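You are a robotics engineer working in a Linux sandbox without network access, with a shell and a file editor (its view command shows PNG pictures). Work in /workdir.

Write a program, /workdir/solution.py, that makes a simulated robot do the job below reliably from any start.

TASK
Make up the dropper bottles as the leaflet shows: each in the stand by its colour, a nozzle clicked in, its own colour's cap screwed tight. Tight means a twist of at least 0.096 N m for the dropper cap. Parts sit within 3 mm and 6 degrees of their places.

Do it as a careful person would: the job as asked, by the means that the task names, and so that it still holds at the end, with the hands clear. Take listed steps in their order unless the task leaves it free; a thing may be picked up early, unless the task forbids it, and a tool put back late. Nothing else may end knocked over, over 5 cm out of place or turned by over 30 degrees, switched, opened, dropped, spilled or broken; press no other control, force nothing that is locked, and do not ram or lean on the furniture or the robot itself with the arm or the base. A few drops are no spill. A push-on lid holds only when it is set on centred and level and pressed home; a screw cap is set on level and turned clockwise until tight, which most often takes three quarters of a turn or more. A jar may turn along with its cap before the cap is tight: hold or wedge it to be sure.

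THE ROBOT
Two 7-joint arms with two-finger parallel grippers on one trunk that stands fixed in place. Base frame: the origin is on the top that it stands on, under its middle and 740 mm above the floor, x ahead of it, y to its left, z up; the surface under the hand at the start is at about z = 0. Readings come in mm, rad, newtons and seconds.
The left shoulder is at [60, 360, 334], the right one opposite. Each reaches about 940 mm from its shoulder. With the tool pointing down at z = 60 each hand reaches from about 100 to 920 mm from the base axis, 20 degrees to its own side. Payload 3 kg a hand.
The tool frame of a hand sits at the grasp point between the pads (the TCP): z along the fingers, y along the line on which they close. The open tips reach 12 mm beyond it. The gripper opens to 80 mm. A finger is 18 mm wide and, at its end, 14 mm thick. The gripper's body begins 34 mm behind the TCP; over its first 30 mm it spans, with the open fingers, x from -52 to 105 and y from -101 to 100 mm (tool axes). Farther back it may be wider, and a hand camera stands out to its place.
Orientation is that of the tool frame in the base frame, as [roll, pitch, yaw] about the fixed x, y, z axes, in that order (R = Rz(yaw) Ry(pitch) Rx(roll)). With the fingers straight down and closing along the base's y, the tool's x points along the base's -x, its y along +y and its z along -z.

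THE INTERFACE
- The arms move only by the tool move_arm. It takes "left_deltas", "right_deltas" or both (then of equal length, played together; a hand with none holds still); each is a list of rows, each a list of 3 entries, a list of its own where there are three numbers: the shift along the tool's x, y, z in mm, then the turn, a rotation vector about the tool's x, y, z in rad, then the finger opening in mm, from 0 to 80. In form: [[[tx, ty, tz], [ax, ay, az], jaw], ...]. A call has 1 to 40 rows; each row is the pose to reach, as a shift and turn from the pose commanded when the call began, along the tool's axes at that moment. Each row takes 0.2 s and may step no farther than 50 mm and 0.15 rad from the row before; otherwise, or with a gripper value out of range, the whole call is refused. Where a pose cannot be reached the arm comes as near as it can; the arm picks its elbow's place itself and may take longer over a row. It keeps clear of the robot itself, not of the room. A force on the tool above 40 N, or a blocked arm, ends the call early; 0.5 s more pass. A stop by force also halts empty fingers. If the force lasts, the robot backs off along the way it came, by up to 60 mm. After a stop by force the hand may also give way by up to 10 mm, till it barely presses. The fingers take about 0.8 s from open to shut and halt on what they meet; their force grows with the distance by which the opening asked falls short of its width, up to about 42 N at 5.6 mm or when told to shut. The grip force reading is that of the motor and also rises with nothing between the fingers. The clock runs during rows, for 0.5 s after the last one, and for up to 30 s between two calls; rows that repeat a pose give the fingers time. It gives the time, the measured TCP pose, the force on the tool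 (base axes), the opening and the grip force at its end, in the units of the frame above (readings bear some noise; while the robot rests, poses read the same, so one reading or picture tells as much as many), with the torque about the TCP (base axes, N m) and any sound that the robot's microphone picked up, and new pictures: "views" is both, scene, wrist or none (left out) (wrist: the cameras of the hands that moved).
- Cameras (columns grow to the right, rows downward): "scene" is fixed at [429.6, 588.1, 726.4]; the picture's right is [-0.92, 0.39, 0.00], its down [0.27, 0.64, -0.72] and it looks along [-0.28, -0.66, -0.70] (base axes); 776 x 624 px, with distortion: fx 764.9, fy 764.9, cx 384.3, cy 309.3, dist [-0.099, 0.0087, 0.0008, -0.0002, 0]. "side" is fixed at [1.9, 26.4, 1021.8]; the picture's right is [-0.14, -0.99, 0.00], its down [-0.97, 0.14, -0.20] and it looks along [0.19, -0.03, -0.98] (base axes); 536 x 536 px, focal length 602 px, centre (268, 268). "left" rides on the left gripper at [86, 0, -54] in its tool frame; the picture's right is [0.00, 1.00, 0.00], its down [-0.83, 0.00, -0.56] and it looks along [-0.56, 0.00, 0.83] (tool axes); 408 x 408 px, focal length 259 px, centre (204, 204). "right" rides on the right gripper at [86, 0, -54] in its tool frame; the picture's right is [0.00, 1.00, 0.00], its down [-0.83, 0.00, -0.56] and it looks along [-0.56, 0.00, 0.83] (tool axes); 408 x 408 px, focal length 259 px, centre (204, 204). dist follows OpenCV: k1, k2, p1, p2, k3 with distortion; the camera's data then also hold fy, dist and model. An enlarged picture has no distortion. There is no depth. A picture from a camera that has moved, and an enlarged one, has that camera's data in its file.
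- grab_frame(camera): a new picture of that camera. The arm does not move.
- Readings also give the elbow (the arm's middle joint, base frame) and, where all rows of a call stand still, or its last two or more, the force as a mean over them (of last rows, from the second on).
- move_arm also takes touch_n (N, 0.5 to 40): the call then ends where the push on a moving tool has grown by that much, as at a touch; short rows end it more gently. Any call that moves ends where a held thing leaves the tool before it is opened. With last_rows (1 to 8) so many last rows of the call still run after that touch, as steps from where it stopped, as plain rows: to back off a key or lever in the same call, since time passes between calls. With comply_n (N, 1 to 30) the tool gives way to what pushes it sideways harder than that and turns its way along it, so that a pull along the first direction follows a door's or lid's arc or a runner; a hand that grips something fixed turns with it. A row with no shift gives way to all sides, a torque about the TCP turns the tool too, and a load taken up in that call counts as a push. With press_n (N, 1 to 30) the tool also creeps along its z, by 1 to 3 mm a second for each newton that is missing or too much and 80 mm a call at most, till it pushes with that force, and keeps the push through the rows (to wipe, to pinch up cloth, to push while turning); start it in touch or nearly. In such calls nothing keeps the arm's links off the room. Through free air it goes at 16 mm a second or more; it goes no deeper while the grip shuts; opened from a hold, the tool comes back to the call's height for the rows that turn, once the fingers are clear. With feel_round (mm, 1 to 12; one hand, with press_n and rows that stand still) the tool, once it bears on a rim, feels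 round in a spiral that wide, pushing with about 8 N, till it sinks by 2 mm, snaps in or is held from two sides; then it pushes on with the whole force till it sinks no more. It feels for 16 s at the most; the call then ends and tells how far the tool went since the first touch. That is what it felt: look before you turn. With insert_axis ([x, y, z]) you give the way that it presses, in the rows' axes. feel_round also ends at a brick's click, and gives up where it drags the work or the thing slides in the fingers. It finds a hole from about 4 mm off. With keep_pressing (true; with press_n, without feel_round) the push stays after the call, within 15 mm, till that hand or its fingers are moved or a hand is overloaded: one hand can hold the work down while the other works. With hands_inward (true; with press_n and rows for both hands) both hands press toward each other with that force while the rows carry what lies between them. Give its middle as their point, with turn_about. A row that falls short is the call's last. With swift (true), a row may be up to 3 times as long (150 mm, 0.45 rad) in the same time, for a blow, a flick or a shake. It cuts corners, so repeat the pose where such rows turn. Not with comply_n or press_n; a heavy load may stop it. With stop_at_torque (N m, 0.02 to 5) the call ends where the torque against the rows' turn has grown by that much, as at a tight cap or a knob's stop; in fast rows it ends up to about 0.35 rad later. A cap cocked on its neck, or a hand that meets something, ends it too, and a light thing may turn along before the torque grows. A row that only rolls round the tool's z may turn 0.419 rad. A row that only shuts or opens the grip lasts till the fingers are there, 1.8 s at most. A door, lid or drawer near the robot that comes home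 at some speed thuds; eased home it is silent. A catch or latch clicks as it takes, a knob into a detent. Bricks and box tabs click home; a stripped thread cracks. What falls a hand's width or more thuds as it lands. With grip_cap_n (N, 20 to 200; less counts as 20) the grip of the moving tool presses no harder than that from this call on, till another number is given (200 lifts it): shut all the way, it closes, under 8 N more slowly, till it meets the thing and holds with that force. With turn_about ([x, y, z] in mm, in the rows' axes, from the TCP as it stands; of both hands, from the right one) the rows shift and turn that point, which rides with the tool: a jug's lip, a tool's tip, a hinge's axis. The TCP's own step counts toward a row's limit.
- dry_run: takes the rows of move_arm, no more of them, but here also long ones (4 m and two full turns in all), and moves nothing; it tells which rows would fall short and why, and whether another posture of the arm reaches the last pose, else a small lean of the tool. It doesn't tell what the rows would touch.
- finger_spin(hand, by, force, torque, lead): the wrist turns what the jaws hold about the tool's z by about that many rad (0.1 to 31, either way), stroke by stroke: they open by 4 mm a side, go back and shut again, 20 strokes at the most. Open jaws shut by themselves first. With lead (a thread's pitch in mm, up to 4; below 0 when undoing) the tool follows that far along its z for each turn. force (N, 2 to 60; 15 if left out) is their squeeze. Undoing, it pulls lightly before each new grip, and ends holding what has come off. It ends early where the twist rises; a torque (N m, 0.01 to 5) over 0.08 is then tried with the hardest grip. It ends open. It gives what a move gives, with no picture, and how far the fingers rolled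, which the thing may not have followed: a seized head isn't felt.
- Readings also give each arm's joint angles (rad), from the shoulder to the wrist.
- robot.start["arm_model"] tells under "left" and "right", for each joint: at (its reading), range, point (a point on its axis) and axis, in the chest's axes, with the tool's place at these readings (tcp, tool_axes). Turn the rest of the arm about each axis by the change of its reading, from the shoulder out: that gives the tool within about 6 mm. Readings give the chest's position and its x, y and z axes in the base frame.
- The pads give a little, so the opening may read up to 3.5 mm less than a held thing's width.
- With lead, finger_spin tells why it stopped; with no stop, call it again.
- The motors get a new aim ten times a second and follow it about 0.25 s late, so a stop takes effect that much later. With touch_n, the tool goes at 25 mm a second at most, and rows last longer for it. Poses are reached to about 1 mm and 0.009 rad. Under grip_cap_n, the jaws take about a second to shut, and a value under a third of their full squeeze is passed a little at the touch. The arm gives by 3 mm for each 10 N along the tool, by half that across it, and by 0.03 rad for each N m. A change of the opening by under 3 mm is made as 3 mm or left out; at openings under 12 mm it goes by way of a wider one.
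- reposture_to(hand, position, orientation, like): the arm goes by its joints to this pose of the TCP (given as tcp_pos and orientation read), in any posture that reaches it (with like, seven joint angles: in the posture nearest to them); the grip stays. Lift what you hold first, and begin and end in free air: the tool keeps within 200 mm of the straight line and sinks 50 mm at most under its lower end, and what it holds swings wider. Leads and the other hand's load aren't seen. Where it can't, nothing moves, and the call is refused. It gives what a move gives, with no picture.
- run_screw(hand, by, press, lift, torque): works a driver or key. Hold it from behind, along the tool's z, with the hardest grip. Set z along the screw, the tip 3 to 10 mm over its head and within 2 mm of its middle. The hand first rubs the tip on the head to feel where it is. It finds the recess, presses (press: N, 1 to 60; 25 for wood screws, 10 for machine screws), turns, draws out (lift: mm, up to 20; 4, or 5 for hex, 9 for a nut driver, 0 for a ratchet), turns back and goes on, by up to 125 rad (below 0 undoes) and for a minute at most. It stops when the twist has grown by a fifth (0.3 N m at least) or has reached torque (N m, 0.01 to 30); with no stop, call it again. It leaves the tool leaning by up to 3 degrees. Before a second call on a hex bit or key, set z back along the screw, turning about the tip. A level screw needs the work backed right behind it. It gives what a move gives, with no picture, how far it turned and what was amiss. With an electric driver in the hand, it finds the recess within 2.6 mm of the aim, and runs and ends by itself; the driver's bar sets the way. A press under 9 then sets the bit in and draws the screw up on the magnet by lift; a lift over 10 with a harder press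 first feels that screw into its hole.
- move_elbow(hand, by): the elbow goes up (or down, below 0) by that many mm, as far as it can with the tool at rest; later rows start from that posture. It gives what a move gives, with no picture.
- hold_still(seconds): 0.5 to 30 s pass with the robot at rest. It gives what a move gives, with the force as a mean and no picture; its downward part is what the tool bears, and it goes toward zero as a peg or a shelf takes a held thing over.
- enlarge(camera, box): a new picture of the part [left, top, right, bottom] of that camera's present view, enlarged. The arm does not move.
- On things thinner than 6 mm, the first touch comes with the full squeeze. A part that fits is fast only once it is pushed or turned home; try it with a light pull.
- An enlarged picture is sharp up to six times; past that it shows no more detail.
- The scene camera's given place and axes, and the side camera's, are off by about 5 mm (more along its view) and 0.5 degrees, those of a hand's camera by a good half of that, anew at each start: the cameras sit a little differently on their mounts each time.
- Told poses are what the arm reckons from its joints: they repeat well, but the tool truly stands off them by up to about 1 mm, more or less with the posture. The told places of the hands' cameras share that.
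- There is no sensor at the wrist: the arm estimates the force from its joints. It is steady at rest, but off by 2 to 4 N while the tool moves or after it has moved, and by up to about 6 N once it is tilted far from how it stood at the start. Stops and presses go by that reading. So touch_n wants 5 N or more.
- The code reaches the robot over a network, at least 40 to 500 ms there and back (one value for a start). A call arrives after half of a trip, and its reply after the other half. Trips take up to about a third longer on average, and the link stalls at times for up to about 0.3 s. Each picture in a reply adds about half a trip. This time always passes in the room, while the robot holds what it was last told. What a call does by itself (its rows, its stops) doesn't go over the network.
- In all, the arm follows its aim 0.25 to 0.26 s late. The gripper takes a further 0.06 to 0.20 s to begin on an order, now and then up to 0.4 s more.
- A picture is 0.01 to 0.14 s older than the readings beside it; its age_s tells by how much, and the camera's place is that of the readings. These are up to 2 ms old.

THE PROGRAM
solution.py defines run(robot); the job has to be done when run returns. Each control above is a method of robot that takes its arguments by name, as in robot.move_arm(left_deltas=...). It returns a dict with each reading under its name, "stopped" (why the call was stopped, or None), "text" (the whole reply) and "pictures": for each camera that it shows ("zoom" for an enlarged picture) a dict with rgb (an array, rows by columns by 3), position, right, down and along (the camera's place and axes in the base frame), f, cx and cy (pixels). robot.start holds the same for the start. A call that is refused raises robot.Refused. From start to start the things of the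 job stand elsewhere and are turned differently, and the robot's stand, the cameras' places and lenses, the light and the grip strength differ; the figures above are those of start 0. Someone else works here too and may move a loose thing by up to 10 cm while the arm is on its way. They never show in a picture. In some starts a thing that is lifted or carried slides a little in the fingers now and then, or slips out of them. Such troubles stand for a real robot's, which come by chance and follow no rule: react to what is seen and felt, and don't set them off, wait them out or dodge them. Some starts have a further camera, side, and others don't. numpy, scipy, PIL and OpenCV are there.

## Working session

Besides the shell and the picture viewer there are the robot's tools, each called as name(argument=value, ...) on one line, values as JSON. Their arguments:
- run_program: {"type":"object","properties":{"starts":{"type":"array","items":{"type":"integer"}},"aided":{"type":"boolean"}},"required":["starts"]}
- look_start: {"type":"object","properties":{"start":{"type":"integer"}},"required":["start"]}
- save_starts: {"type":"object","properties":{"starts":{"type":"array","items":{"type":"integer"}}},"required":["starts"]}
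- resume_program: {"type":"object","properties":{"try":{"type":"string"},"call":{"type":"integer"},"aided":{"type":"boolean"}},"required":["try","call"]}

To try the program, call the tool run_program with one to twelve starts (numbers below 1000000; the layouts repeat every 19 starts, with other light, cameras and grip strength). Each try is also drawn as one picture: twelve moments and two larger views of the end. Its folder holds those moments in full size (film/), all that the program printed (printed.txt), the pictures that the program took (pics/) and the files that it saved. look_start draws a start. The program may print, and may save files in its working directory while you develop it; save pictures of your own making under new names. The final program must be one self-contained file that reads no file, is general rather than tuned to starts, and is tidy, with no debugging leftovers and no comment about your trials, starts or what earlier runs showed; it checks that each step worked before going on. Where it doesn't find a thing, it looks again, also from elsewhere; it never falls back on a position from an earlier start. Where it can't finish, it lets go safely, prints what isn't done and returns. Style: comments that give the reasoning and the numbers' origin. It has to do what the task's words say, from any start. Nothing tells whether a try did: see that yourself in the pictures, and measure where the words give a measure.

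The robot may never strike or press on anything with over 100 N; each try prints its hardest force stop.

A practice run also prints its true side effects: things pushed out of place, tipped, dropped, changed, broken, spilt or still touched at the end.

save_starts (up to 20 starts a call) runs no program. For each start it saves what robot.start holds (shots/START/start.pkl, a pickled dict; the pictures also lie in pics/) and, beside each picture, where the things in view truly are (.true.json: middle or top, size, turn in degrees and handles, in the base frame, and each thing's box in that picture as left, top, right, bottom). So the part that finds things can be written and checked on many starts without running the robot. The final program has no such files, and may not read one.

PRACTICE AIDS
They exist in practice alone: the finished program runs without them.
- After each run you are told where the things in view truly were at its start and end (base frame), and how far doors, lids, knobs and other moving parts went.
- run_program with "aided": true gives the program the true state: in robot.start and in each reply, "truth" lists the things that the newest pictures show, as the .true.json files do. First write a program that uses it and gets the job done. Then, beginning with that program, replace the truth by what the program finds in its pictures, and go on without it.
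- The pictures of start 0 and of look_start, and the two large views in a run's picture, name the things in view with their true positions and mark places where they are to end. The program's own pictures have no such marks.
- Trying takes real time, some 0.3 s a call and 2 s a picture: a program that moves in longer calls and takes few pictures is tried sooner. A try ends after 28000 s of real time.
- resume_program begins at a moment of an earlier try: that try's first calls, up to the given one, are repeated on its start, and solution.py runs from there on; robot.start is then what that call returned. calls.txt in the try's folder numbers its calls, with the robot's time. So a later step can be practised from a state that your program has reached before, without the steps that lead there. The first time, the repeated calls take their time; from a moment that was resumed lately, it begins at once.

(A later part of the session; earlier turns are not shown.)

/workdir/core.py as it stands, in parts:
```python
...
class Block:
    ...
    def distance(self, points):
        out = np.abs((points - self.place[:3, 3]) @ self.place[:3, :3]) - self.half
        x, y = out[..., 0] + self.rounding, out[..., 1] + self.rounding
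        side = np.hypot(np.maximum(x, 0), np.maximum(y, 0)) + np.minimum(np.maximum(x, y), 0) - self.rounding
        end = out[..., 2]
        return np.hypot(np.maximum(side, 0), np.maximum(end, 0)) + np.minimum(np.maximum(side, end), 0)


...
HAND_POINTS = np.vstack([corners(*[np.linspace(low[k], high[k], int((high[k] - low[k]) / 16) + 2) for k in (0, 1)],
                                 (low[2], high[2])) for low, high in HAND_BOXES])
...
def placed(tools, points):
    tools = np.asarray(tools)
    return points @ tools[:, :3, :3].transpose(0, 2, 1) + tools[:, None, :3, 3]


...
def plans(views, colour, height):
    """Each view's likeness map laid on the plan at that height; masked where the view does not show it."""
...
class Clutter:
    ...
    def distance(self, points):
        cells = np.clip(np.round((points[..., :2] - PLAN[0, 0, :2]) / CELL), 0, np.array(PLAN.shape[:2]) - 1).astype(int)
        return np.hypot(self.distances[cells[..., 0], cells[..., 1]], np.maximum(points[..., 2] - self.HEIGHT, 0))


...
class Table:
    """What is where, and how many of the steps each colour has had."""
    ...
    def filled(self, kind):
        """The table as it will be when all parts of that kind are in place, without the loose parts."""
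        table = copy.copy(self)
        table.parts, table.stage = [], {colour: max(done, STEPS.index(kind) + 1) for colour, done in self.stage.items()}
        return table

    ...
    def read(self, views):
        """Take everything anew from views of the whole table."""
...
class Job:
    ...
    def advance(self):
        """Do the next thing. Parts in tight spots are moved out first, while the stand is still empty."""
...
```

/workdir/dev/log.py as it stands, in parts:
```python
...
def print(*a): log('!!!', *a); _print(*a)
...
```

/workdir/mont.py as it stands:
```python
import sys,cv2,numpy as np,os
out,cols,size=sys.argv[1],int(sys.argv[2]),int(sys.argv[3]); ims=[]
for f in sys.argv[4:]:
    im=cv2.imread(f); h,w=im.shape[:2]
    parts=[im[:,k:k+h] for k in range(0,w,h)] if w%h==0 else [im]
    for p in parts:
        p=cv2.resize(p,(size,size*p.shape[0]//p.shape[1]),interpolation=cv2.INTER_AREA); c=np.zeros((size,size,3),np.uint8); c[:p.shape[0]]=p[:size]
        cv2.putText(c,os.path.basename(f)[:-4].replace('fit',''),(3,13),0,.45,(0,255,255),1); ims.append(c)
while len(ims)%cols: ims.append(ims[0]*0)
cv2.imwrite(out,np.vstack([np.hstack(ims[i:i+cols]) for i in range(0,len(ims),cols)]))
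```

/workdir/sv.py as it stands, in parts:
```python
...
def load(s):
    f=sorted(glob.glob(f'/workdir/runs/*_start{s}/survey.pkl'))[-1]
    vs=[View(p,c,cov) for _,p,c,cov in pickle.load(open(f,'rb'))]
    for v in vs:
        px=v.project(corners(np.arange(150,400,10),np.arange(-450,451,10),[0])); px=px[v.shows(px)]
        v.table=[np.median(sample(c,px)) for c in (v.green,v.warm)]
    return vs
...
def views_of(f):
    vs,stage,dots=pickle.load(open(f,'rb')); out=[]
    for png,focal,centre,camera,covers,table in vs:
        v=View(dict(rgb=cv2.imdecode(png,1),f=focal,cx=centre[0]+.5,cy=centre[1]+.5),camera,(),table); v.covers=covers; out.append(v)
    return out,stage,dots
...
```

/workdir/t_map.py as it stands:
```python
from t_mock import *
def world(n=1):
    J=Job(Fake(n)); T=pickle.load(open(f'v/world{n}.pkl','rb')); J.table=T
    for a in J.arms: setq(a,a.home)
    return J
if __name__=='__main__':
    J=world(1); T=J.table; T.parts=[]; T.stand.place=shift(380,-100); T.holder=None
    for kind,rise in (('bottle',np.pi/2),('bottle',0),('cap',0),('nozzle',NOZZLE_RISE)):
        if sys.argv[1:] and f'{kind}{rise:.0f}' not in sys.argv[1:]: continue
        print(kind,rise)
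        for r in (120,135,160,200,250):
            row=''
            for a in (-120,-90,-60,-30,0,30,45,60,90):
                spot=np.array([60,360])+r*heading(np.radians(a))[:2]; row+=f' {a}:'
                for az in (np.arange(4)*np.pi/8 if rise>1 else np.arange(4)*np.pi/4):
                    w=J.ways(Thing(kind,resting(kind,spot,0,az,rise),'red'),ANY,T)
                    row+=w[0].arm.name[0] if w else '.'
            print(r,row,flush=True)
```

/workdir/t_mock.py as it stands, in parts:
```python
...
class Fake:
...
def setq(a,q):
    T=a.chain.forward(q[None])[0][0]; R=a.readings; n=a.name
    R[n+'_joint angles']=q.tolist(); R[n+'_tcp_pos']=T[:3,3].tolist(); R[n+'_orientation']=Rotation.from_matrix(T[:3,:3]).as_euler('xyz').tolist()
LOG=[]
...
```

```bash
cd /workdir; for s in 30 33 35; do echo "== $s"; tail -n 4 runs/038_start$s/log.txt | cut -c1-300; cat runs/038_start$s/printed.txt | tail -5; ls runs/038_start$s | tr '\n' ' '; done; for s in 19 34 37; do echo "== $s"; grep -v '^      ' runs/038_start$s/log.txt | sed -n 3,14p | cut -c1-330; done
```

```text
== 30
      37.2 r move_arm 1 {'grip_cap_n': 200} p=[349.8, -360.2, 400.0] F=[-0.1, -0.2, -0.3] Mz=0.16 w=79.6  
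      43.0 r reposture_to   p=[349.9, -79.6, 399.6] F=[-0.3, -2.4, 0.8] Mz=-0.02 w=79.6  
      43.8 r move_arm 1 {'grip_cap_n': 200} p=[350.0, -79.6, 399.8] F=[-0.2, -2.5, 1.0] Mz=-0.04 w=79.6  
      50.0 r reposture_to   p=[340.3, -400.3, 500.0] F=[-1.3, -1.6, -1.0] Mz=-0.1 w=79.6  
calls.txt film film.png log.txt pics printed.txt readings.pkl solution.py survey1.pkl == 33
      35.2 r move_arm 1 {'grip_cap_n': 200} p=[350.2, -359.9, 399.7] F=[-1.1, -1.1, -1.5] Mz=0.0 w=79.8  
      40.8 r reposture_to   p=[350.5, -79.7, 399.7] F=[-1.3, -2.6, -0.6] Mz=-0.08 w=79.8  
      41.7 r move_arm 1 {'grip_cap_n': 200} p=[349.8, -79.6, 399.7] F=[-1.3, -2.3, -0.6] Mz=-0.04 w=79.8  
      47.3 r reposture_to   p=[339.9, -400.9, 499.9] F=[-0.8, -0.3, -0.5] Mz=-0.03 w=79.8  
calls.txt film film.png log.txt pics printed.txt readings.pkl solution.py survey1.pkl == 35
      34.4 r move_arm 1 {'grip_cap_n': 200} p=[350.0, -359.3, 400.0] F=[-1.2, -1.0, -1.8] Mz=-0.28 w=80.2  
      39.7 r reposture_to   p=[350.5, -79.7, 399.5] F=[-1.8, -0.9, -1.4] Mz=-0.06 w=80.2  
      40.6 r move_arm 1 {'grip_cap_n': 200} p=[350.5, -79.6, 399.7] F=[-1.7, -0.7, -1.3] Mz=-0.06 w=80.2  
      46.2 r reposture_to   p=[339.5, -400.3, 499.7] F=[-1.0, -2.1, -1.4] Mz=-0.13 w=80.2  
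calls.txt film film.png log.txt pics printed.txt readings.pkl solution.py survey1.pkl == 19
   table ('red', 'yellow', 'blue') [170.28  27.01] ['nozzle [326. -87.   6.] ', 'red cap [ 356. -293.   12.] ', 'blue cap [ 252. -272.   13.] ', 'nozzle [ 366. -227.    7.] ', 'yellow cap [ 257. -365.   13.] ', 'blue bottle [237. 222.  38.] ', 'nozzle [ 137. -170.    7.] ', 'red bottle [128. 237.  39.] ', 'yellow bottle [321. 21
TAKE t=58 real=796 yellow cap at [ 257.02 -364.88   12.6 ] axis [ 0.33 -0.94 -0.  ] leans=False left move open=38 cost=2.9
   X left reposture_to the left arm refuses: it found no way there; nothing moved
   X left reposture_to the left arm refuses: it found no way there; nothing moved
   X left reposture_to the left arm refuses: it found no way there; nothing moved
   X left reposture_to the left arm refuses: it found no way there; nothing moved
   X left reposture_to the left arm refuses: it found no way there; nothing moved
   measure_resting cap #1 match=0.71 fits=1 d=[ 0.85 -1.29  0.15] w=[-0. -0. -0.] at=[ 257.87 -366.18   12.75]
   measure_resting cap #2 match=0.86 fits=1 d=[ 0.09 -0.3   0.54] w=[-0. -0.  0.] at=[ 257.59 -365.35   13.85]
   measure_resting cap #3 match=0.76 fits=1 d=[-0.04  0.09  0.31] w=[ 0. -0. -0.] at=[ 257.55 -365.26   14.16]
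   close left yellow cap w=25.1 
PUT_DOWN t=126 real=838 left
== 34
   table ('red', 'yellow', 'blue') [262.15 210.95] ['red cap [429. -88.  13.] ', 'blue cap [ 180. -106.   13.] ', 'blue bottle [280. 377.  38.] ', 'yellow cap [110. -21.  13.] ', 'nozzle [460.  30.   6.] ', 'nozzle [ 97. 128.   7.] ', 'red bottle [178. 427.  39.] ', 'nozzle [385.  88.   6.] ', 'yellow bottle [385. 336.  39.] '] 
TAKE t=95 real=800 yellow cap at [110.21 -21.06  12.68] axis [0.06 1.   0.  ] leans=False right move open=55 cost=7.8
   measure_resting cap #1 match=0.77 fits=1 d=[-0.35  0.25 -0.28] w=[-0.  0.  0.] at=[109.86 -20.82  12.4 ]
   measure_resting cap #2 match=0.82 fits=1 d=[-0.19 -0.09 -0.28] w=[ 0.  0. -0.] at=[109.67 -20.91  12.12]
   measure_resting cap #3 match=0.84 fits=1 d=[-0.02 -0.01 -0.11] w=[ 0. -0. -0.] at=[109.64 -20.92  12.02]
   close right yellow cap w=42.9 
PUT_DOWN t=168 real=845 right
LOWER t=173 real=852 right
   -> -0.9064478750768572
   measure_resting cap #4 match=0.67 fits=1 d=[-1.3  -1.69 -0.25] w=[ 0.  0. -0.] at=[ 258.7  -241.69   12.78]
TAKE t=186 real=866 nozzle at [460.3   30.02   6.42] axis [ 0.14  0.95 -0.27] leans=False right move open=45 cost=3.7
   measure_resting nozzle #5 match=1.00 fits=1 d=[-1.16  0.65  0.09] w=[ 0.   -0.   -0.02] at=[457.66  21.63   9.03]
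== 37
   table ('red', 'yellow', 'blue') [264.76 -67.3 ] ['blue cap [ 352. -326.   12.] ', 'red cap [ 430. -330.   12.] ', 'nozzle [ 263. -169.    6.] ', 'yellow bottle [365.  77.  39.] ', 'red bottle [248. 221.  39.] ', 'blue bottle [302.  42.  39.] ', 'nozzle [404. -33.   6.] ', 'nozzle [ 342. -179.    6.] ', 'yellow cap [ 179. -170
TAKE t=47 real=802 nozzle at [ 263.17 -169.49    6.12] axis [ 0.82 -0.51 -0.27] leans=False left move open=29 cost=0.3
   measure_fixtures holder #1 match=0.74 fits=1 d=[ 2.74 -3.53  0.  ] w=[ 0.    0.   -0.01] at=[ 332.68 -228.35    0.  ]
   measure_resting nozzle #2 match=1.00 fits=1 d=[ 0.88 -0.77  0.05] w=[-0.   -0.   -0.01] at=[ 256.35 -165.32    8.69]
   measure_resting nozzle #3 match=0.84 fits=1 d=[ 0.04  0.06 -0.29] w=[-0. -0.  0.] at=[ 256.37 -165.28    8.39]
   measure_resting nozzle #4 match=0.65 fits=1 d=[ 0.    0.16 -0.29] w=[-0.   -0.   -0.01] at=[ 256.4  -165.07    8.09]
   close left nozzle w=15.6 
PUT_DOWN t=86 real=835 left
!!! the left arm was stopped: stopped (left hand): the force on the tool passed its limit at 40 N (the readings are from after the stop); the commanded pose is now the measured one; looking again
CLEAR t=93 real=841 ()
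PUT_DOWN t=93 real=841 left
!!! the left arm was stopped: stopped (left hand): the force on the tool passed its limit at 40 N (the readings are from after the stop); the commanded pose is now the measured one; looking again
```

```bash
cd /workdir && sed -n '/PUT_DOWN/,$p' runs/038_start37/log.txt | head -14 | cut -c1-260; echo; sed -n '/PUT_DOWN/,$p' runs/038_start19/log.txt | head -12 | cut -c1-260; echo;  sed -n '/PUT_DOWN/,$p' runs/038_start34/log.txt | head -8 | cut -c1-260
```

```text
PUT_DOWN t=86 real=835 left
      87.9 l reposture_to   p=[258.2, -166.8, 129.6] F=[-0.7, 0.2, -0.4] Mz=-0.07 w=15.6  
      90.9 l reposture_to   p=[454.0, 203.3, 129.7] F=[0.3, 0.2, 0.5] Mz=-0.01 w=15.6 DQ=0.11 
      92.6 l reposture_to   p=[456.6, 203.2, 124.6] F=[-1.7, 0.1, 1.1] Mz=-0.12 w=15.6 DQ=0.22 ['stops so far: 1, the hardest at 40 N', 'stopped (left hand): the force on the tool passed its limit at 40 N (the readings are from after the stop); the commanded p
!!! the left arm was stopped: stopped (left hand): the force on the tool passed its limit at 40 N (the readings are from after the stop); the commanded pose is now the measured one; looking again
CLEAR t=93 real=841 ()
PUT_DOWN t=93 real=841 left
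      94.2 l reposture_to   p=[459.1, 201.8, 119.3] F=[-0.8, -0.4, 0.7] Mz=0.11 w=15.6 DQ=0.20 ['stops so far: 2, the hardest at 40 N', 'stopped (left hand): the force on the tool passed its limit at 40 N (the readings are from after the stop); the commanded p
!!! the left arm was stopped: stopped (left hand): the force on the tool passed its limit at 40 N (the readings are from after the stop); the commanded pose is now the measured one; looking again
CLEAR t=94 real=844 ()
PUT_DOWN t=94 real=844 left
      95.8 l reposture_to   p=[463.5, 199.8, 114.5] F=[-0.5, -0.1, 0.5] Mz=0.02 w=15.6 DQ=0.24 ['stops so far: 3, the hardest at 49 N', 'stopped (left hand): the force on the tool passed its limit at 49 N (the readings are from after the stop); the commanded p
!!! the left arm was stopped: stopped (left hand): the force on the tool passed its limit at 49 N (the readings are from after the stop); the commanded pose is now the measured one; looking again
CLEAR t=96 real=847 ()

PUT_DOWN t=126 real=838 left
   X left reposture_to the left arm refuses: it found no way there; nothing moved
      128.5 l reposture_to   p=[265.5, -351.4, 30.1] F=[1.1, 1.5, 0.0] Mz=0.12 w=25.1  
      130.0 l reposture_to   p=[300.3, -359.9, 56.9] F=[0.5, 0.9, -0.9] Mz=0.18 w=25.1  
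LOWER t=130 real=843 left
      133.1 l move_arm 11 {'touch_n': 8} p=[299.5, -360.3, 18.1] F=[-0.3, 0.9, 1.2] Mz=0.31 w=25.0  ["stopped in row 11 (left hand): the force on the tool changed by as much as was asked; the commanded pose now lies on the row's line, as far along as the tool 
   -> 1.1123823265964319
      135.9 l move_arm 1 {'grip_cap_n': 200} p=[299.7, -360.3, 18.0] F=[0.2, 0.8, 1.0] Mz=0.27 w=35.0  
      139.3 l move_arm 7  p=[300.0, -359.8, 107.4] F=[0.4, 1.1, -1.0] Mz=0.08 w=35.0  
   measure_resting cap #4 match=0.90 fits=1 d=[ 2.31  0.51 -0.05] w=[-0.   -0.   -0.01] at=[ 302.31 -359.49   12.94]
TAKE t=141 real=853 nozzle at [ 136.72 -169.93    6.6 ] axis [-0.89 -0.37 -0.27] leans=False left move open=45 cost=3.8
      144.6 l reposture_to   p=[300.1, -359.8, 129.4] F=[1.1, 0.8, -0.7] Mz=0.09 w=35.0  

PUT_DOWN t=168 real=845 right
      170.3 r reposture_to   p=[233.4, -75.4, 128.9] F=[-2.9, 0.0, -0.6] Mz=0.12 w=42.9 DQ=0.08 
      172.7 r reposture_to   p=[260.9, -239.3, 59.9] F=[-2.5, -4.1, -0.3] Mz=-0.03 w=42.9  
LOWER t=173 real=852 right
      176.3 r move_arm 11 {'touch_n': 8} p=[260.9, -239.2, 18.8] F=[-0.7, -2.8, 0.0] Mz=-0.19 w=42.9  ["stopped in row 11 (right hand): the force on the tool changed by as much as was asked; the commanded pose now lies on the row's line, as far along as the to
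   -> -0.9064478750768572
      179.5 r move_arm 1 {'grip_cap_n': 200} p=[260.8, -239.2, 18.7] F=[-0.7, -2.9, -0.8] Mz=-0.18 w=53.1  
      183.8 r move_arm 6  p=[308.5, -196.4, 81.4] F=[-1.6, -1.1, -1.3] Mz=0.0 w=53.1  
```

```bash
cd /workdir && cat /sys/fs/cgroup/memory.events /sys/fs/cgroup/memory.max /sys/fs/cgroup/memory.peak 2>&1 | tr '\n' ' '; echo; dmesg 2>/dev/null | grep -i -E "oom|killed" | tail -4; free -m | head -2; df -h /workdir | tail -1; cat > /tmp/a.py <<'E'
from sv import *
import resource,cProfile,pstats
rss=lambda:resource.getrusage(resource.RUSAGE_SELF).ru_maxrss//1024
print('import',rss())
vs,stage,dots=views_of('runs/038_start37/survey1.pkl'); print('views',rss(),vs[0].rgb.shape)
T=Table(); pr=cProfile.Profile(); pr.enable(); T.read(vs); pr.disable(); print('read',rss())
pstats.Stats(pr).sort_stats('tottime').print_stats(10)
pickle.dump(T,open('v/table37.pkl','wb'))
im=np.clip(T.clutter.distances*4,0,255).astype(np.uint8); im=cv2.merge([im]*3)
a=plans(vs,'any',0).min(0).filled(1); b=plans(vs,'blue',155).min(0).filled(0)
o=np.vstack([im,cv2.merge([(a*255).astype(np.uint8)]*3),cv2.merge([(b*255).astype(np.uint8)]*3)])
o=np.vstack([x[::-1,::-1] for x in np.split(o,3)])
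cv2.imwrite('v/o.png',np.hstack([o,cv2.resize(cv2.imread(sorted(glob.glob('runs/038_start37/film/*'))[-1]),(948,762))]))
E
PYTHONPATH=.:$PYTHONPATH python /tmp/a.py 2>&1 | cut -c1-150 | grep -v '^$'
```

```text
cat: /sys/fs/cgroup/memory.events: No such file or directory cat: /sys/fs/cgroup/memory.max: No such file or directory cat: /sys/fs/cgroup/memory.peak: No such file or directory 
               total        used        free      shared  buff/cache   available
Mem:            3984         321        3725          13         122        3663
/dev/vda        252G  6.4G   75G   8% /
import 95
views 283 (1224, 1224, 3)
read 435
         3522549 function calls (3516932 primitive calls) in 12.421 seconds
   Ordered by: internal time
   List reduced from 299 to 10 due to restriction <10>
   ncalls  tottime  percall  cumtime  percall filename:lineno(function)
     4968    2.547    0.001    2.547    0.001 {matchTemplate}
   145473    2.238    0.000    2.238    0.000 {method 'reduce' of 'numpy.ufunc' objects}
      349    0.925    0.003    0.925    0.003 {GaussianBlur}
    33264    0.771    0.000    3.963    0.000 /workdir/core.py:341(outside)
      138    0.729    0.005    0.729    0.005 {filter2D}
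    19773    0.329    0.000    0.329    0.000 /workdir/core.py:258(project)
    38370    0.257    0.000    1.473    0.000 /workdir/core.py:335(sides)
     4487    0.217    0.000    0.217    0.000 /workdir/core.py:113(distance)
```

View /workdir/v/o.png

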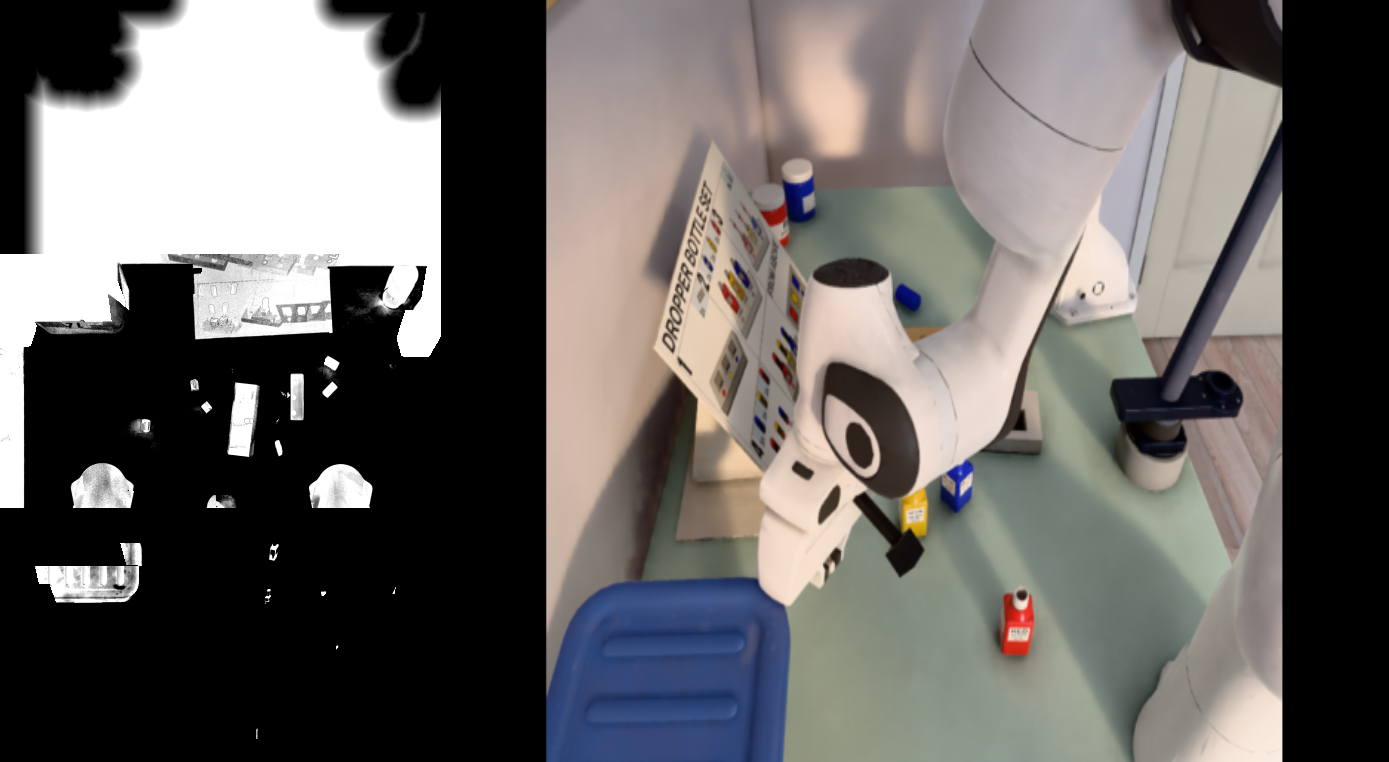

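```bash
cd /workdir && cat > /tmp/c.py <<'E'
from t_map import *
import core
T=pickle.load(open('v/table37.pkl','rb'))
J=Job(Fake(37)); J.table=T
for a in J.arms: setq(a,a.home)
_pd=Job.put_down
_r=core.route
def r(arm,goal,blocks):
    legs,l=_r(arm,goal,blocks)
    if arm.load:
        for j,t in legs:
            P=placed(t[-1:],HAND_POINTS)[0]; d=T.clutter.distance(P); print(t[-1][:3].round(2).tolist(),d.min().round(),P[d.argmin()].round())
    return legs,l
core.route=r
J.advance(); print(LOG)
for x in range(450,540,9): print(x,[int(T.clutter.distance(np.array([x,y,0.]))) for y in range(225,330,9)])
E
PYTHONPATH=.:$PYTHONPATH python /tmp/c.py; tail -3 runs/038_start37/calls.txt | cut -c1-400; python - <<'E'
import json,glob
f=sorted(glob.glob('/workdir/shots/*/pics/*scene.true.json'))[0]
for t in json.load(open(f)) if isinstance(json.load(open(f)),list) else json.load(open(f)).get('things',[]):
    if 'box' in t['name'] or 'pot' in t['name']: print(t)
E
```

```text
[[-0.85, 0.53, -0.0, 257.04], [0.53, 0.85, -0.0, -165.66], [0.0, -0.0, -1.0, 130.0]] 361.0 [ 231. -268.  164.]
[[-0.85, 0.53, 0.0, 453.87], [0.53, 0.85, 0.0, 203.83], [0.0, 0.0, -1.0, 130.0]] 28.0 [524. 279. 164.]
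[[-0.85, 0.53, 0.0, 453.87], [0.53, 0.85, 0.0, 203.83], [0.0, 0.0, -1.0, 53.1]] 28.0 [524. 279. 153.]
['\n   nozzle[ 263. -169.] l:move/17/0.3', '>', '>', '>', '>', 'PUT[460. 200.]']
450 [115, 107, 100, 92, 85, 78, 71, 65, 59, 54, 50, 47]
459 [111, 103, 95, 87, 80, 73, 65, 58, 52, 47, 42, 38]
468 [104, 98, 91, 83, 75, 67, 60, 53, 46, 40, 34, 30]
477 [99, 92, 86, 79, 71, 63, 55, 47, 40, 33, 27, 22]
486 [94, 86, 79, 73, 67, 59, 52, 43, 35, 28, 21, 14]
495 [88, 81, 74, 67, 61, 55, 48, 39, 32, 23, 16, 8]
504 [83, 76, 68, 61, 54, 48, 42, 37, 28, 19, 12, 4]
513 [79, 71, 63, 56, 49, 41, 35, 29, 25, 18, 9, 0]
522 [75, 67, 59, 52, 43, 36, 29, 23, 17, 13, 9, 0]
531 [73, 64, 55, 47, 39, 32, 23, 16, 10, 6, 3, 0]
110 105.9 s reposture_to
111 107.7 s reposture_to
112 109.4 s reposture_to
{'name': 'paint pot', 'centre': [530.0, -470.0, 44.0], 'size': [68.0, 68.0, 88.0], 'yaw': -93.0, 'tilt': 0, 'foot_top_z': [0.0, 88.0], 'box': [41, 215, 87, 245]}
{'name': 'paint pot', 'centre': [480.0, -560.0, 44.0], 'size': [68.0, 68.0, 88.0], 'yaw': -66.0, 'tilt': 0, 'foot_top_z': [0.0, 88.0], 'box': [92, 179, 111, 205]}
{'name': 'box lid', 'centre': [495.0, 460.0, 147.0], 'size': [320.0, 220.0, 24.0], 'yaw': -90.0, 'tilt': 0, 'foot_top_z': [136.0, 159.0], 'box': [157, 600, 315, 637]}
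{'name': 'storage box', 'centre': [495.0, 460.0, 76.0], 'size': [311.0, 211.0, 152.0], 'yaw': -90.0, 'tilt': 0, 'foot_top_z': [0.0, 152.0]}
```

```bash
cd /workdir && for s in 22 26; do echo "== $s"; grep -v -E '^      |refuses|CHECK|^CLEAR|^LOWER' runs/038_start$s/log.txt | sed -e "s/'[a-z ]*\(cap\|nozzle\) \[[^]]*\] L\?',\? \?//g" | awk '!/^SURVEY/' | cut -c1-190 | awk 'NR>1' | sed -n '/bottle at/,$p' | head -36; done; grep -n -B3 -E "^   X .*slipped" runs/038_start2[246]/log.txt | grep -E "left the tool|slipped" | cut -c1-200
```

```text
== 22
TAKE t=150 real=886 yellow bottle at [276.61 207.47  38.51] axis [ 0.   -0.01  1.  ] leans=False right fit open=46 cost=0.3
   measure_resting bottle #9 match=0.77 fits=1 d=[-0.48 -0.11 -0.14] w=[0. 0. 0.] at=[275.94 207.73  -0.59]
   measure_resting bottle #10 match=0.81 fits=1 d=[-0.12 -0.13 -0.25] w=[ 0.  0. -0.] at=[275.69 207.65  -0.84]
   measure_resting bottle #11 match=0.81 fits=1 d=[-0.02 -0.03 -0.06] w=[0. 0. 0.] at=[275.64 207.66  -0.9 ]
   close right yellow bottle w=33.2 
   X right move_arm the yellow bottle slipped out of the right hand
!!! the yellow bottle slipped out of the right hand; looking again
   table ('red', 'yellow', 'blue') [311.67   5.39] ['blue bottle [206.  68.  39.] ', 'red bottle [97. 81. 39.] ', 'yellow bottle [237. 249.  17.] '] missing []
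TAKE t=232 real=1007 blue bottle at [205.82  67.54  38.68] axis [-0.01 -0.    1.  ] leans=False right fit open=46 cost=0.3
   measure_resting bottle #12 match=0.80 fits=1 d=[-1.56 -0.71  0.06] w=[0. 0. 0.] at=[204.5   66.93  -0.2 ]
   measure_resting bottle #13 match=0.81 fits=1 d=[ 0.1   0.   -0.03] w=[ 0. -0. -0.] at=[204.66  66.98  -0.23]
   measure_resting bottle #14 match=0.75 fits=1 d=[-0.01 -0.04 -0.04] w=[0. 0. 0.] at=[204.64  66.95  -0.27]
   close right blue bottle w=33.0 
   X right move_arm the blue bottle slipped out of the right hand
!!! the blue bottle slipped out of the right hand; looking again
   table ('red', 'yellow', 'blue') [311.42   5.43] ['blue bottle [196.  61.  38.] ', 'red bottle [97. 81. 39.] ', 'yellow bottle [237. 249.  17.] '] missing []
TAKE t=344 real=1138 blue bottle at [196.44  60.98  38.42] axis [-0.01  0.    1.  ] leans=False right fit open=46 cost=0.3
   measure_resting bottle #15 match=0.70 fits=1 d=[-0.34 -0.1   0.1 ] w=[-0.    0.   -0.02] at=[196.44  60.81  -0.43]
   measure_resting bottle #16 match=0.73 fits=1 d=[ 0.06 -0.16  0.1 ] w=[ 0.    0.01 -0.  ] at=[196.22  60.7   -0.34]
   measure_resting bottle #17 match=0.61 fits=1 d=[-0.05 -0.19 -0.14] w=[ 0.  0. -0.] at=[196.    60.62  -0.48]
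   close right blue bottle w=33.0 
PUT_IN t=416 real=1179 right blue
   X right move_arm the blue bottle slipped out of the right hand
!!! the blue bottle slipped out of the right hand; looking again
   table ('red', 'yellow', 'blue') [312.    5.4] ['red bottle [97. 81. 39.] ', 'yellow bottle [237. 249.  17.] ', 'blue bottle [241.  23.  17.] '] missing []
RESUME t=464 real=1254 ('blue',)
TAKE t=464 real=1296 red bottle at [97.05 80.53 38.66] axis [-0. -0.  1.] leans=False right fit open=46 cost=2.3
   measure_resting bottle #18 match=0.67 fits=1 d=[-1.91 -0.46  0.14] w=[-0.   -0.    0.02] at=[95.25 80.06 -0.15]
   measure_resting bottle #19 match=0.78 fits=1 d=[-0.09  0.16  0.23] w=[-0.    0.01  0.  ] at=[94.97 80.16  0.08]
   measure_resting bottle #20 match=0.70 fits=1 d=[-0.16 -0.15 -0.25] w=[-0.  0.  0.] at=[94.65 79.99 -0.17]
   close right red bottle w=33.2 
PUT_IN t=537 real=1344 right red
   measure_seat stand #21 match=0.60 fits=1 d=[-0.85 -0.71  0.  ] w=[ 0.  0. -0.] at=[311.15   4.69   0.  ]
   measure_held bottle #22 match=0.63 fits=28 d=[-1.05  0.03  0.56] w=[ 0.    0.01 -0.01] at=[320.69  70.06  73.21]
   -> -1.1892127019141725
   look_at_seat neck #23 match=0.93 fits=2 d=[ 0.2  -0.6   0.73] w=[0. 0. 0.] at=[320.31  68.1    4.63]
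== 26
TAKE t=39 real=805 blue bottle at [232.98 209.89  38.16] axis [-0.01  0.    1.  ] leans=False right fit open=46 cost=0.3
   measure_resting bottle #1 match=0.76 fits=1 d=[-0.42 -0.67  0.11] w=[-0.    0.   -0.01] at=[232.79 209.12  -0.67]
   measure_resting bottle #2 match=0.74 fits=1 d=[-0.09 -0.01 -0.  ] w=[0. 0. 0.] at=[232.53 209.2   -0.68]
   measure_resting bottle #3 match=0.78 fits=1 d=[-0.02  0.2  -0.06] w=[ 0.  0. -0.] at=[232.41 209.59  -0.74]
   close right blue bottle w=32.9 
PUT_IN t=69 real=832 right blue
   measure_seat stand #4 match=0.79 fits=1 d=[-0.47 -0.28  0.  ] w=[ 0.    0.   -0.01] at=[290.41  13.49   0.  ]
   measure_held bottle #5 match=0.84 fits=1 d=[-1.36  0.05  1.28] w=[ 0.  0. -0.] at=[224.71   7.55  73.12]
   -> -1.7798098183491717
   look_at_seat neck #6 match=0.93 fits=2 d=[ 1.71 -0.17  0.44] w=[ 0.  0. -0.] at=[227.71   7.94   4.34]
TAKE t=104 real=871 yellow bottle at [341.51 149.53  37.93] axis [0. 0. 1.] leans=False right fit open=46 cost=0.2
   measure_resting bottle #7 match=0.77 fits=1 d=[-0.04  0.01 -0.01] w=[ 0.   -0.    0.03] at=[341.52 149.47  -1.03]
   measure_resting bottle #8 match=0.80 fits=1 d=[-0.1  -0.07 -0.04] w=[ 0. -0. -0.] at=[341.56 149.46  -1.07]
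   measure_resting bottle #9 match=0.76 fits=1 d=[-0.06 -0.01  0.04] w=[ 0. -0.  0.] at=[341.58 149.48  -1.03]
   close right yellow bottle w=32.9 
PUT_IN t=142 real=898 right yellow
   measure_seat stand #10 match=0.79 fits=1 d=[0.12 0.29 0.  ] w=[0. 0. 0.] at=[290.53  13.78   0.  ]
   measure_held bottle #11 match=0.78 fits=1 d=[-1.81  0.01  1.46] w=[ 0.01  0.02 -0.  ] at=[291.46   3.95  72.95]
   -> -2.1258247172484204
   look_at_seat neck #12 match=0.95 fits=2 d=[-1.54  0.09  0.92] w=[ 0.  0. -0.] at=[288.52   4.88   4.82]
TAKE t=167 real=923 red bottle at [402.89 206.58  37.86] axis [0. 0. 1.] leans=False right fit open=46 cost=0.3
   measure_resting bottle #13 match=0.81 fits=1 d=[-0.51  0.01  0.21] w=[ 0.   -0.   -0.03] at=[402.3  206.56  -0.88]
   measure_resting bottle #14 match=0.77 fits=1 d=[-0.08  0.16  0.24] w=[ 0. -0. -0.] at=[402.35 206.75  -0.64]
   measure_resting bottle #15 match=0.74 fits=1 d=[-0.14  0.12  0.18] w=[-0. -0. -0.] at=[402.34 206.85  -0.47]
   close right red bottle w=32.9 
PUT_IN t=199 real=944 right red
   measure_seat stand #16 match=0.87 fits=1 d=[0.01 0.21 0.  ] w=[0. 0. 0.] at=[290.54  13.99   0.  ]
   measure_held bottle #17 match=0.69 fits=28 d=[-0.77  0.    5.57] w=[-0.    0.02 -0.  ] at=[354.12   1.3   67.73]
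!!! the red bottle has slid in the right hand; planning anew
PUT_DOWN t=208 real=955 right
   -> -0.05813584208142686
   measure_resting bottle #18 match=0.76 fits=1 d=[-0.76 -0.29  0.12] w=[-0. -0.  0.] at=[299.26 199.71   0.12]
TAKE t=232 real=975 red bottle at [299.24 199.71  39.07] axis [-0.  0.  1.] leans=False right fit open=46 cost=0.3
   measure_resting bottle #19 match=0.85 fits=1 d=[ 1.75 -0.08  0.07] w=[-0.   -0.   -0.01] at=[301.03 199.6    0.19]
   measure_resting bottle #20 match=0.79 fits=1 d=[-0.03  0.02 -0.19] w=[ 0.  0. -0.] at=[300.95 199.72  -0.  ]
   measure_resting bottle #21 match=0.78 fits=1 d=[-0.26  0.21 -0.51] w=[ 0.  0. -0.] at=[300.53 200.09  -0.51]
runs/038_start22/log.txt:92:   X right move_arm the yellow bottle slipped out of the right hand
runs/038_start22/log.txt:129:   X right move_arm the blue bottle slipped out of the right hand
runs/038_start22/log.txt:169:   X right move_arm the blue bottle slipped out of the right hand
runs/038_start24/log.txt:101:   X right move_arm the yellow bottle slipped out of the right hand
runs/038_start26/log.txt:145:   X right move_arm the red bottle slipped out of the right hand
```

```bash
cd /workdir && sed -n '88,91p;126,128p;164,168p' runs/038_start22/log.txt | cut -c1-200; echo; sed -n '97,100p' runs/038_start24/log.txt | cut -c1-200; echo; sed -n '139,145p' runs/038_start26/log.txt | cut -c1-200; grep -h '   table' runs/038_start26/log.txt | sed -n 2p | cut -c1-400; python mont.py v/o.png 2 640 $(ls runs/038_start22/film/* | tail -1) $(ls runs/038_start26/film/* | tail -1); ls runs/038_start22/film runs/038_start22/survey* | tr '\n' ' '
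```

```text
      182.2 r move_arm 1  p=[276.4, 207.1, 48.4] F=[-0.7, -1.6, 0.6] Mz=-0.08 w=46.3  
      185.3 r move_arm 1 {'grip_cap_n': 20.0} p=[276.3, 207.5, 48.9] F=[-1.8, -0.7, 0.3] Mz=-0.12 w=33.2  
   close right yellow bottle w=33.2 
      189.6 r move_arm 1 {'grip_cap_n': 200} p=[275.7, 206.8, 89.3] F=[0.9, -1.0, -0.7] Mz=-0.05 w=43.4  
      297.6 r move_arm 1 {'grip_cap_n': 20.0} p=[204.4, 67.2, 49.5] F=[-1.0, -1.7, 2.5] Mz=0.01 w=33.0  
   close right blue bottle w=33.0 
      301.9 r move_arm 1 {'grip_cap_n': 200} p=[203.9, 66.1, 89.4] F=[-0.7, -2.3, 0.2] Mz=-0.05 w=42.6  
      412.1 r move_arm 1 {'grip_cap_n': 20.0} p=[196.2, 60.9, 49.7] F=[-0.3, 0.1, 1.6] Mz=-0.07 w=33.0  
   close right blue bottle w=33.0 
      414.7 r move_arm 3  p=[196.5, 60.4, 89.5] F=[-0.9, -1.5, -0.1] Mz=-0.26 w=33.0  
PUT_IN t=416 real=1179 right blue
      419.1 r move_arm 1 {'grip_cap_n': 200} p=[227.6, 38.9, 96.6] F=[0.0, -2.3, -0.9] Mz=-0.05 w=42.5  

      240.4 r move_arm 1  p=[249.0, 343.5, 49.9] F=[0.3, 0.2, -0.7] Mz=-0.08 w=45.9  
      243.2 r move_arm 1 {'grip_cap_n': 20.0} p=[249.0, 343.4, 49.7] F=[0.4, 0.3, -0.9] Mz=0.01 w=33.0  
   close right yellow bottle w=33.0 
      247.5 r move_arm 1 {'grip_cap_n': 200} p=[249.4, 344.1, 88.9] F=[-0.5, 0.8, -1.3] Mz=-0.02 w=42.8  

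      270.3 r move_arm 1  p=[301.5, 200.3, 49.3] F=[-1.6, -3.5, 1.3] Mz=0.11 w=45.8  
      272.1 r move_arm 1 {'grip_cap_n': 20.0} p=[301.3, 200.2, 49.2] F=[-1.5, -3.4, 1.6] Mz=0.13 w=32.9  
   close right red bottle w=32.9 
      274.6 r move_arm 3  p=[300.5, 199.4, 89.7] F=[-1.3, -1.4, -0.5] Mz=0.0 w=32.9  
PUT_IN t=276 real=1003 right red
      281.5 r move_arm 1 {'grip_cap_n': 200} p=[335.3, 117.7, 108.5] F=[-0.9, -1.0, 1.5] Mz=-0.03 w=43.2  
   X right move_arm the red bottle slipped out of the right hand
   table ('red', 'yellow', 'blue') [290.97  13.92] ['red cap [ 374. -279.   12.] ', 'nozzle [ 250. -137.    6.] ', 'nozzle [ 438. -191.   26.] ', 'red bottle [274. 111.  17.] ', 'blue cap [ 247. -203.   12.] ', 'yellow cap [ 233. -269.   13.] ', 'nozzle [ 124. -116.    6.] '] missing []
runs/038_start22/survey1.pkl runs/038_start22/survey10.pkl runs/038_start22/survey11.pkl runs/038_start22/survey12.pkl runs/038_start22/survey13.pkl runs/038_start22/survey2.pkl runs/038_start22/survey3.pkl runs/038_start22/survey4.pkl runs/038_start22/survey5.pkl runs/038_start22/survey6.pkl runs/038_start22/survey7.pkl runs/038_start22/survey8.pkl runs/038_start22/survey9.pkl  runs/038_start22/film: 00_0s.png 01_35s.png 02_70s.png 03_93s.png 04_133s.png 05_185s.png 06_280s.png 07_419s.png 08_630s.png 09_797s.png 10_977s.png 11_1145s.png 
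```

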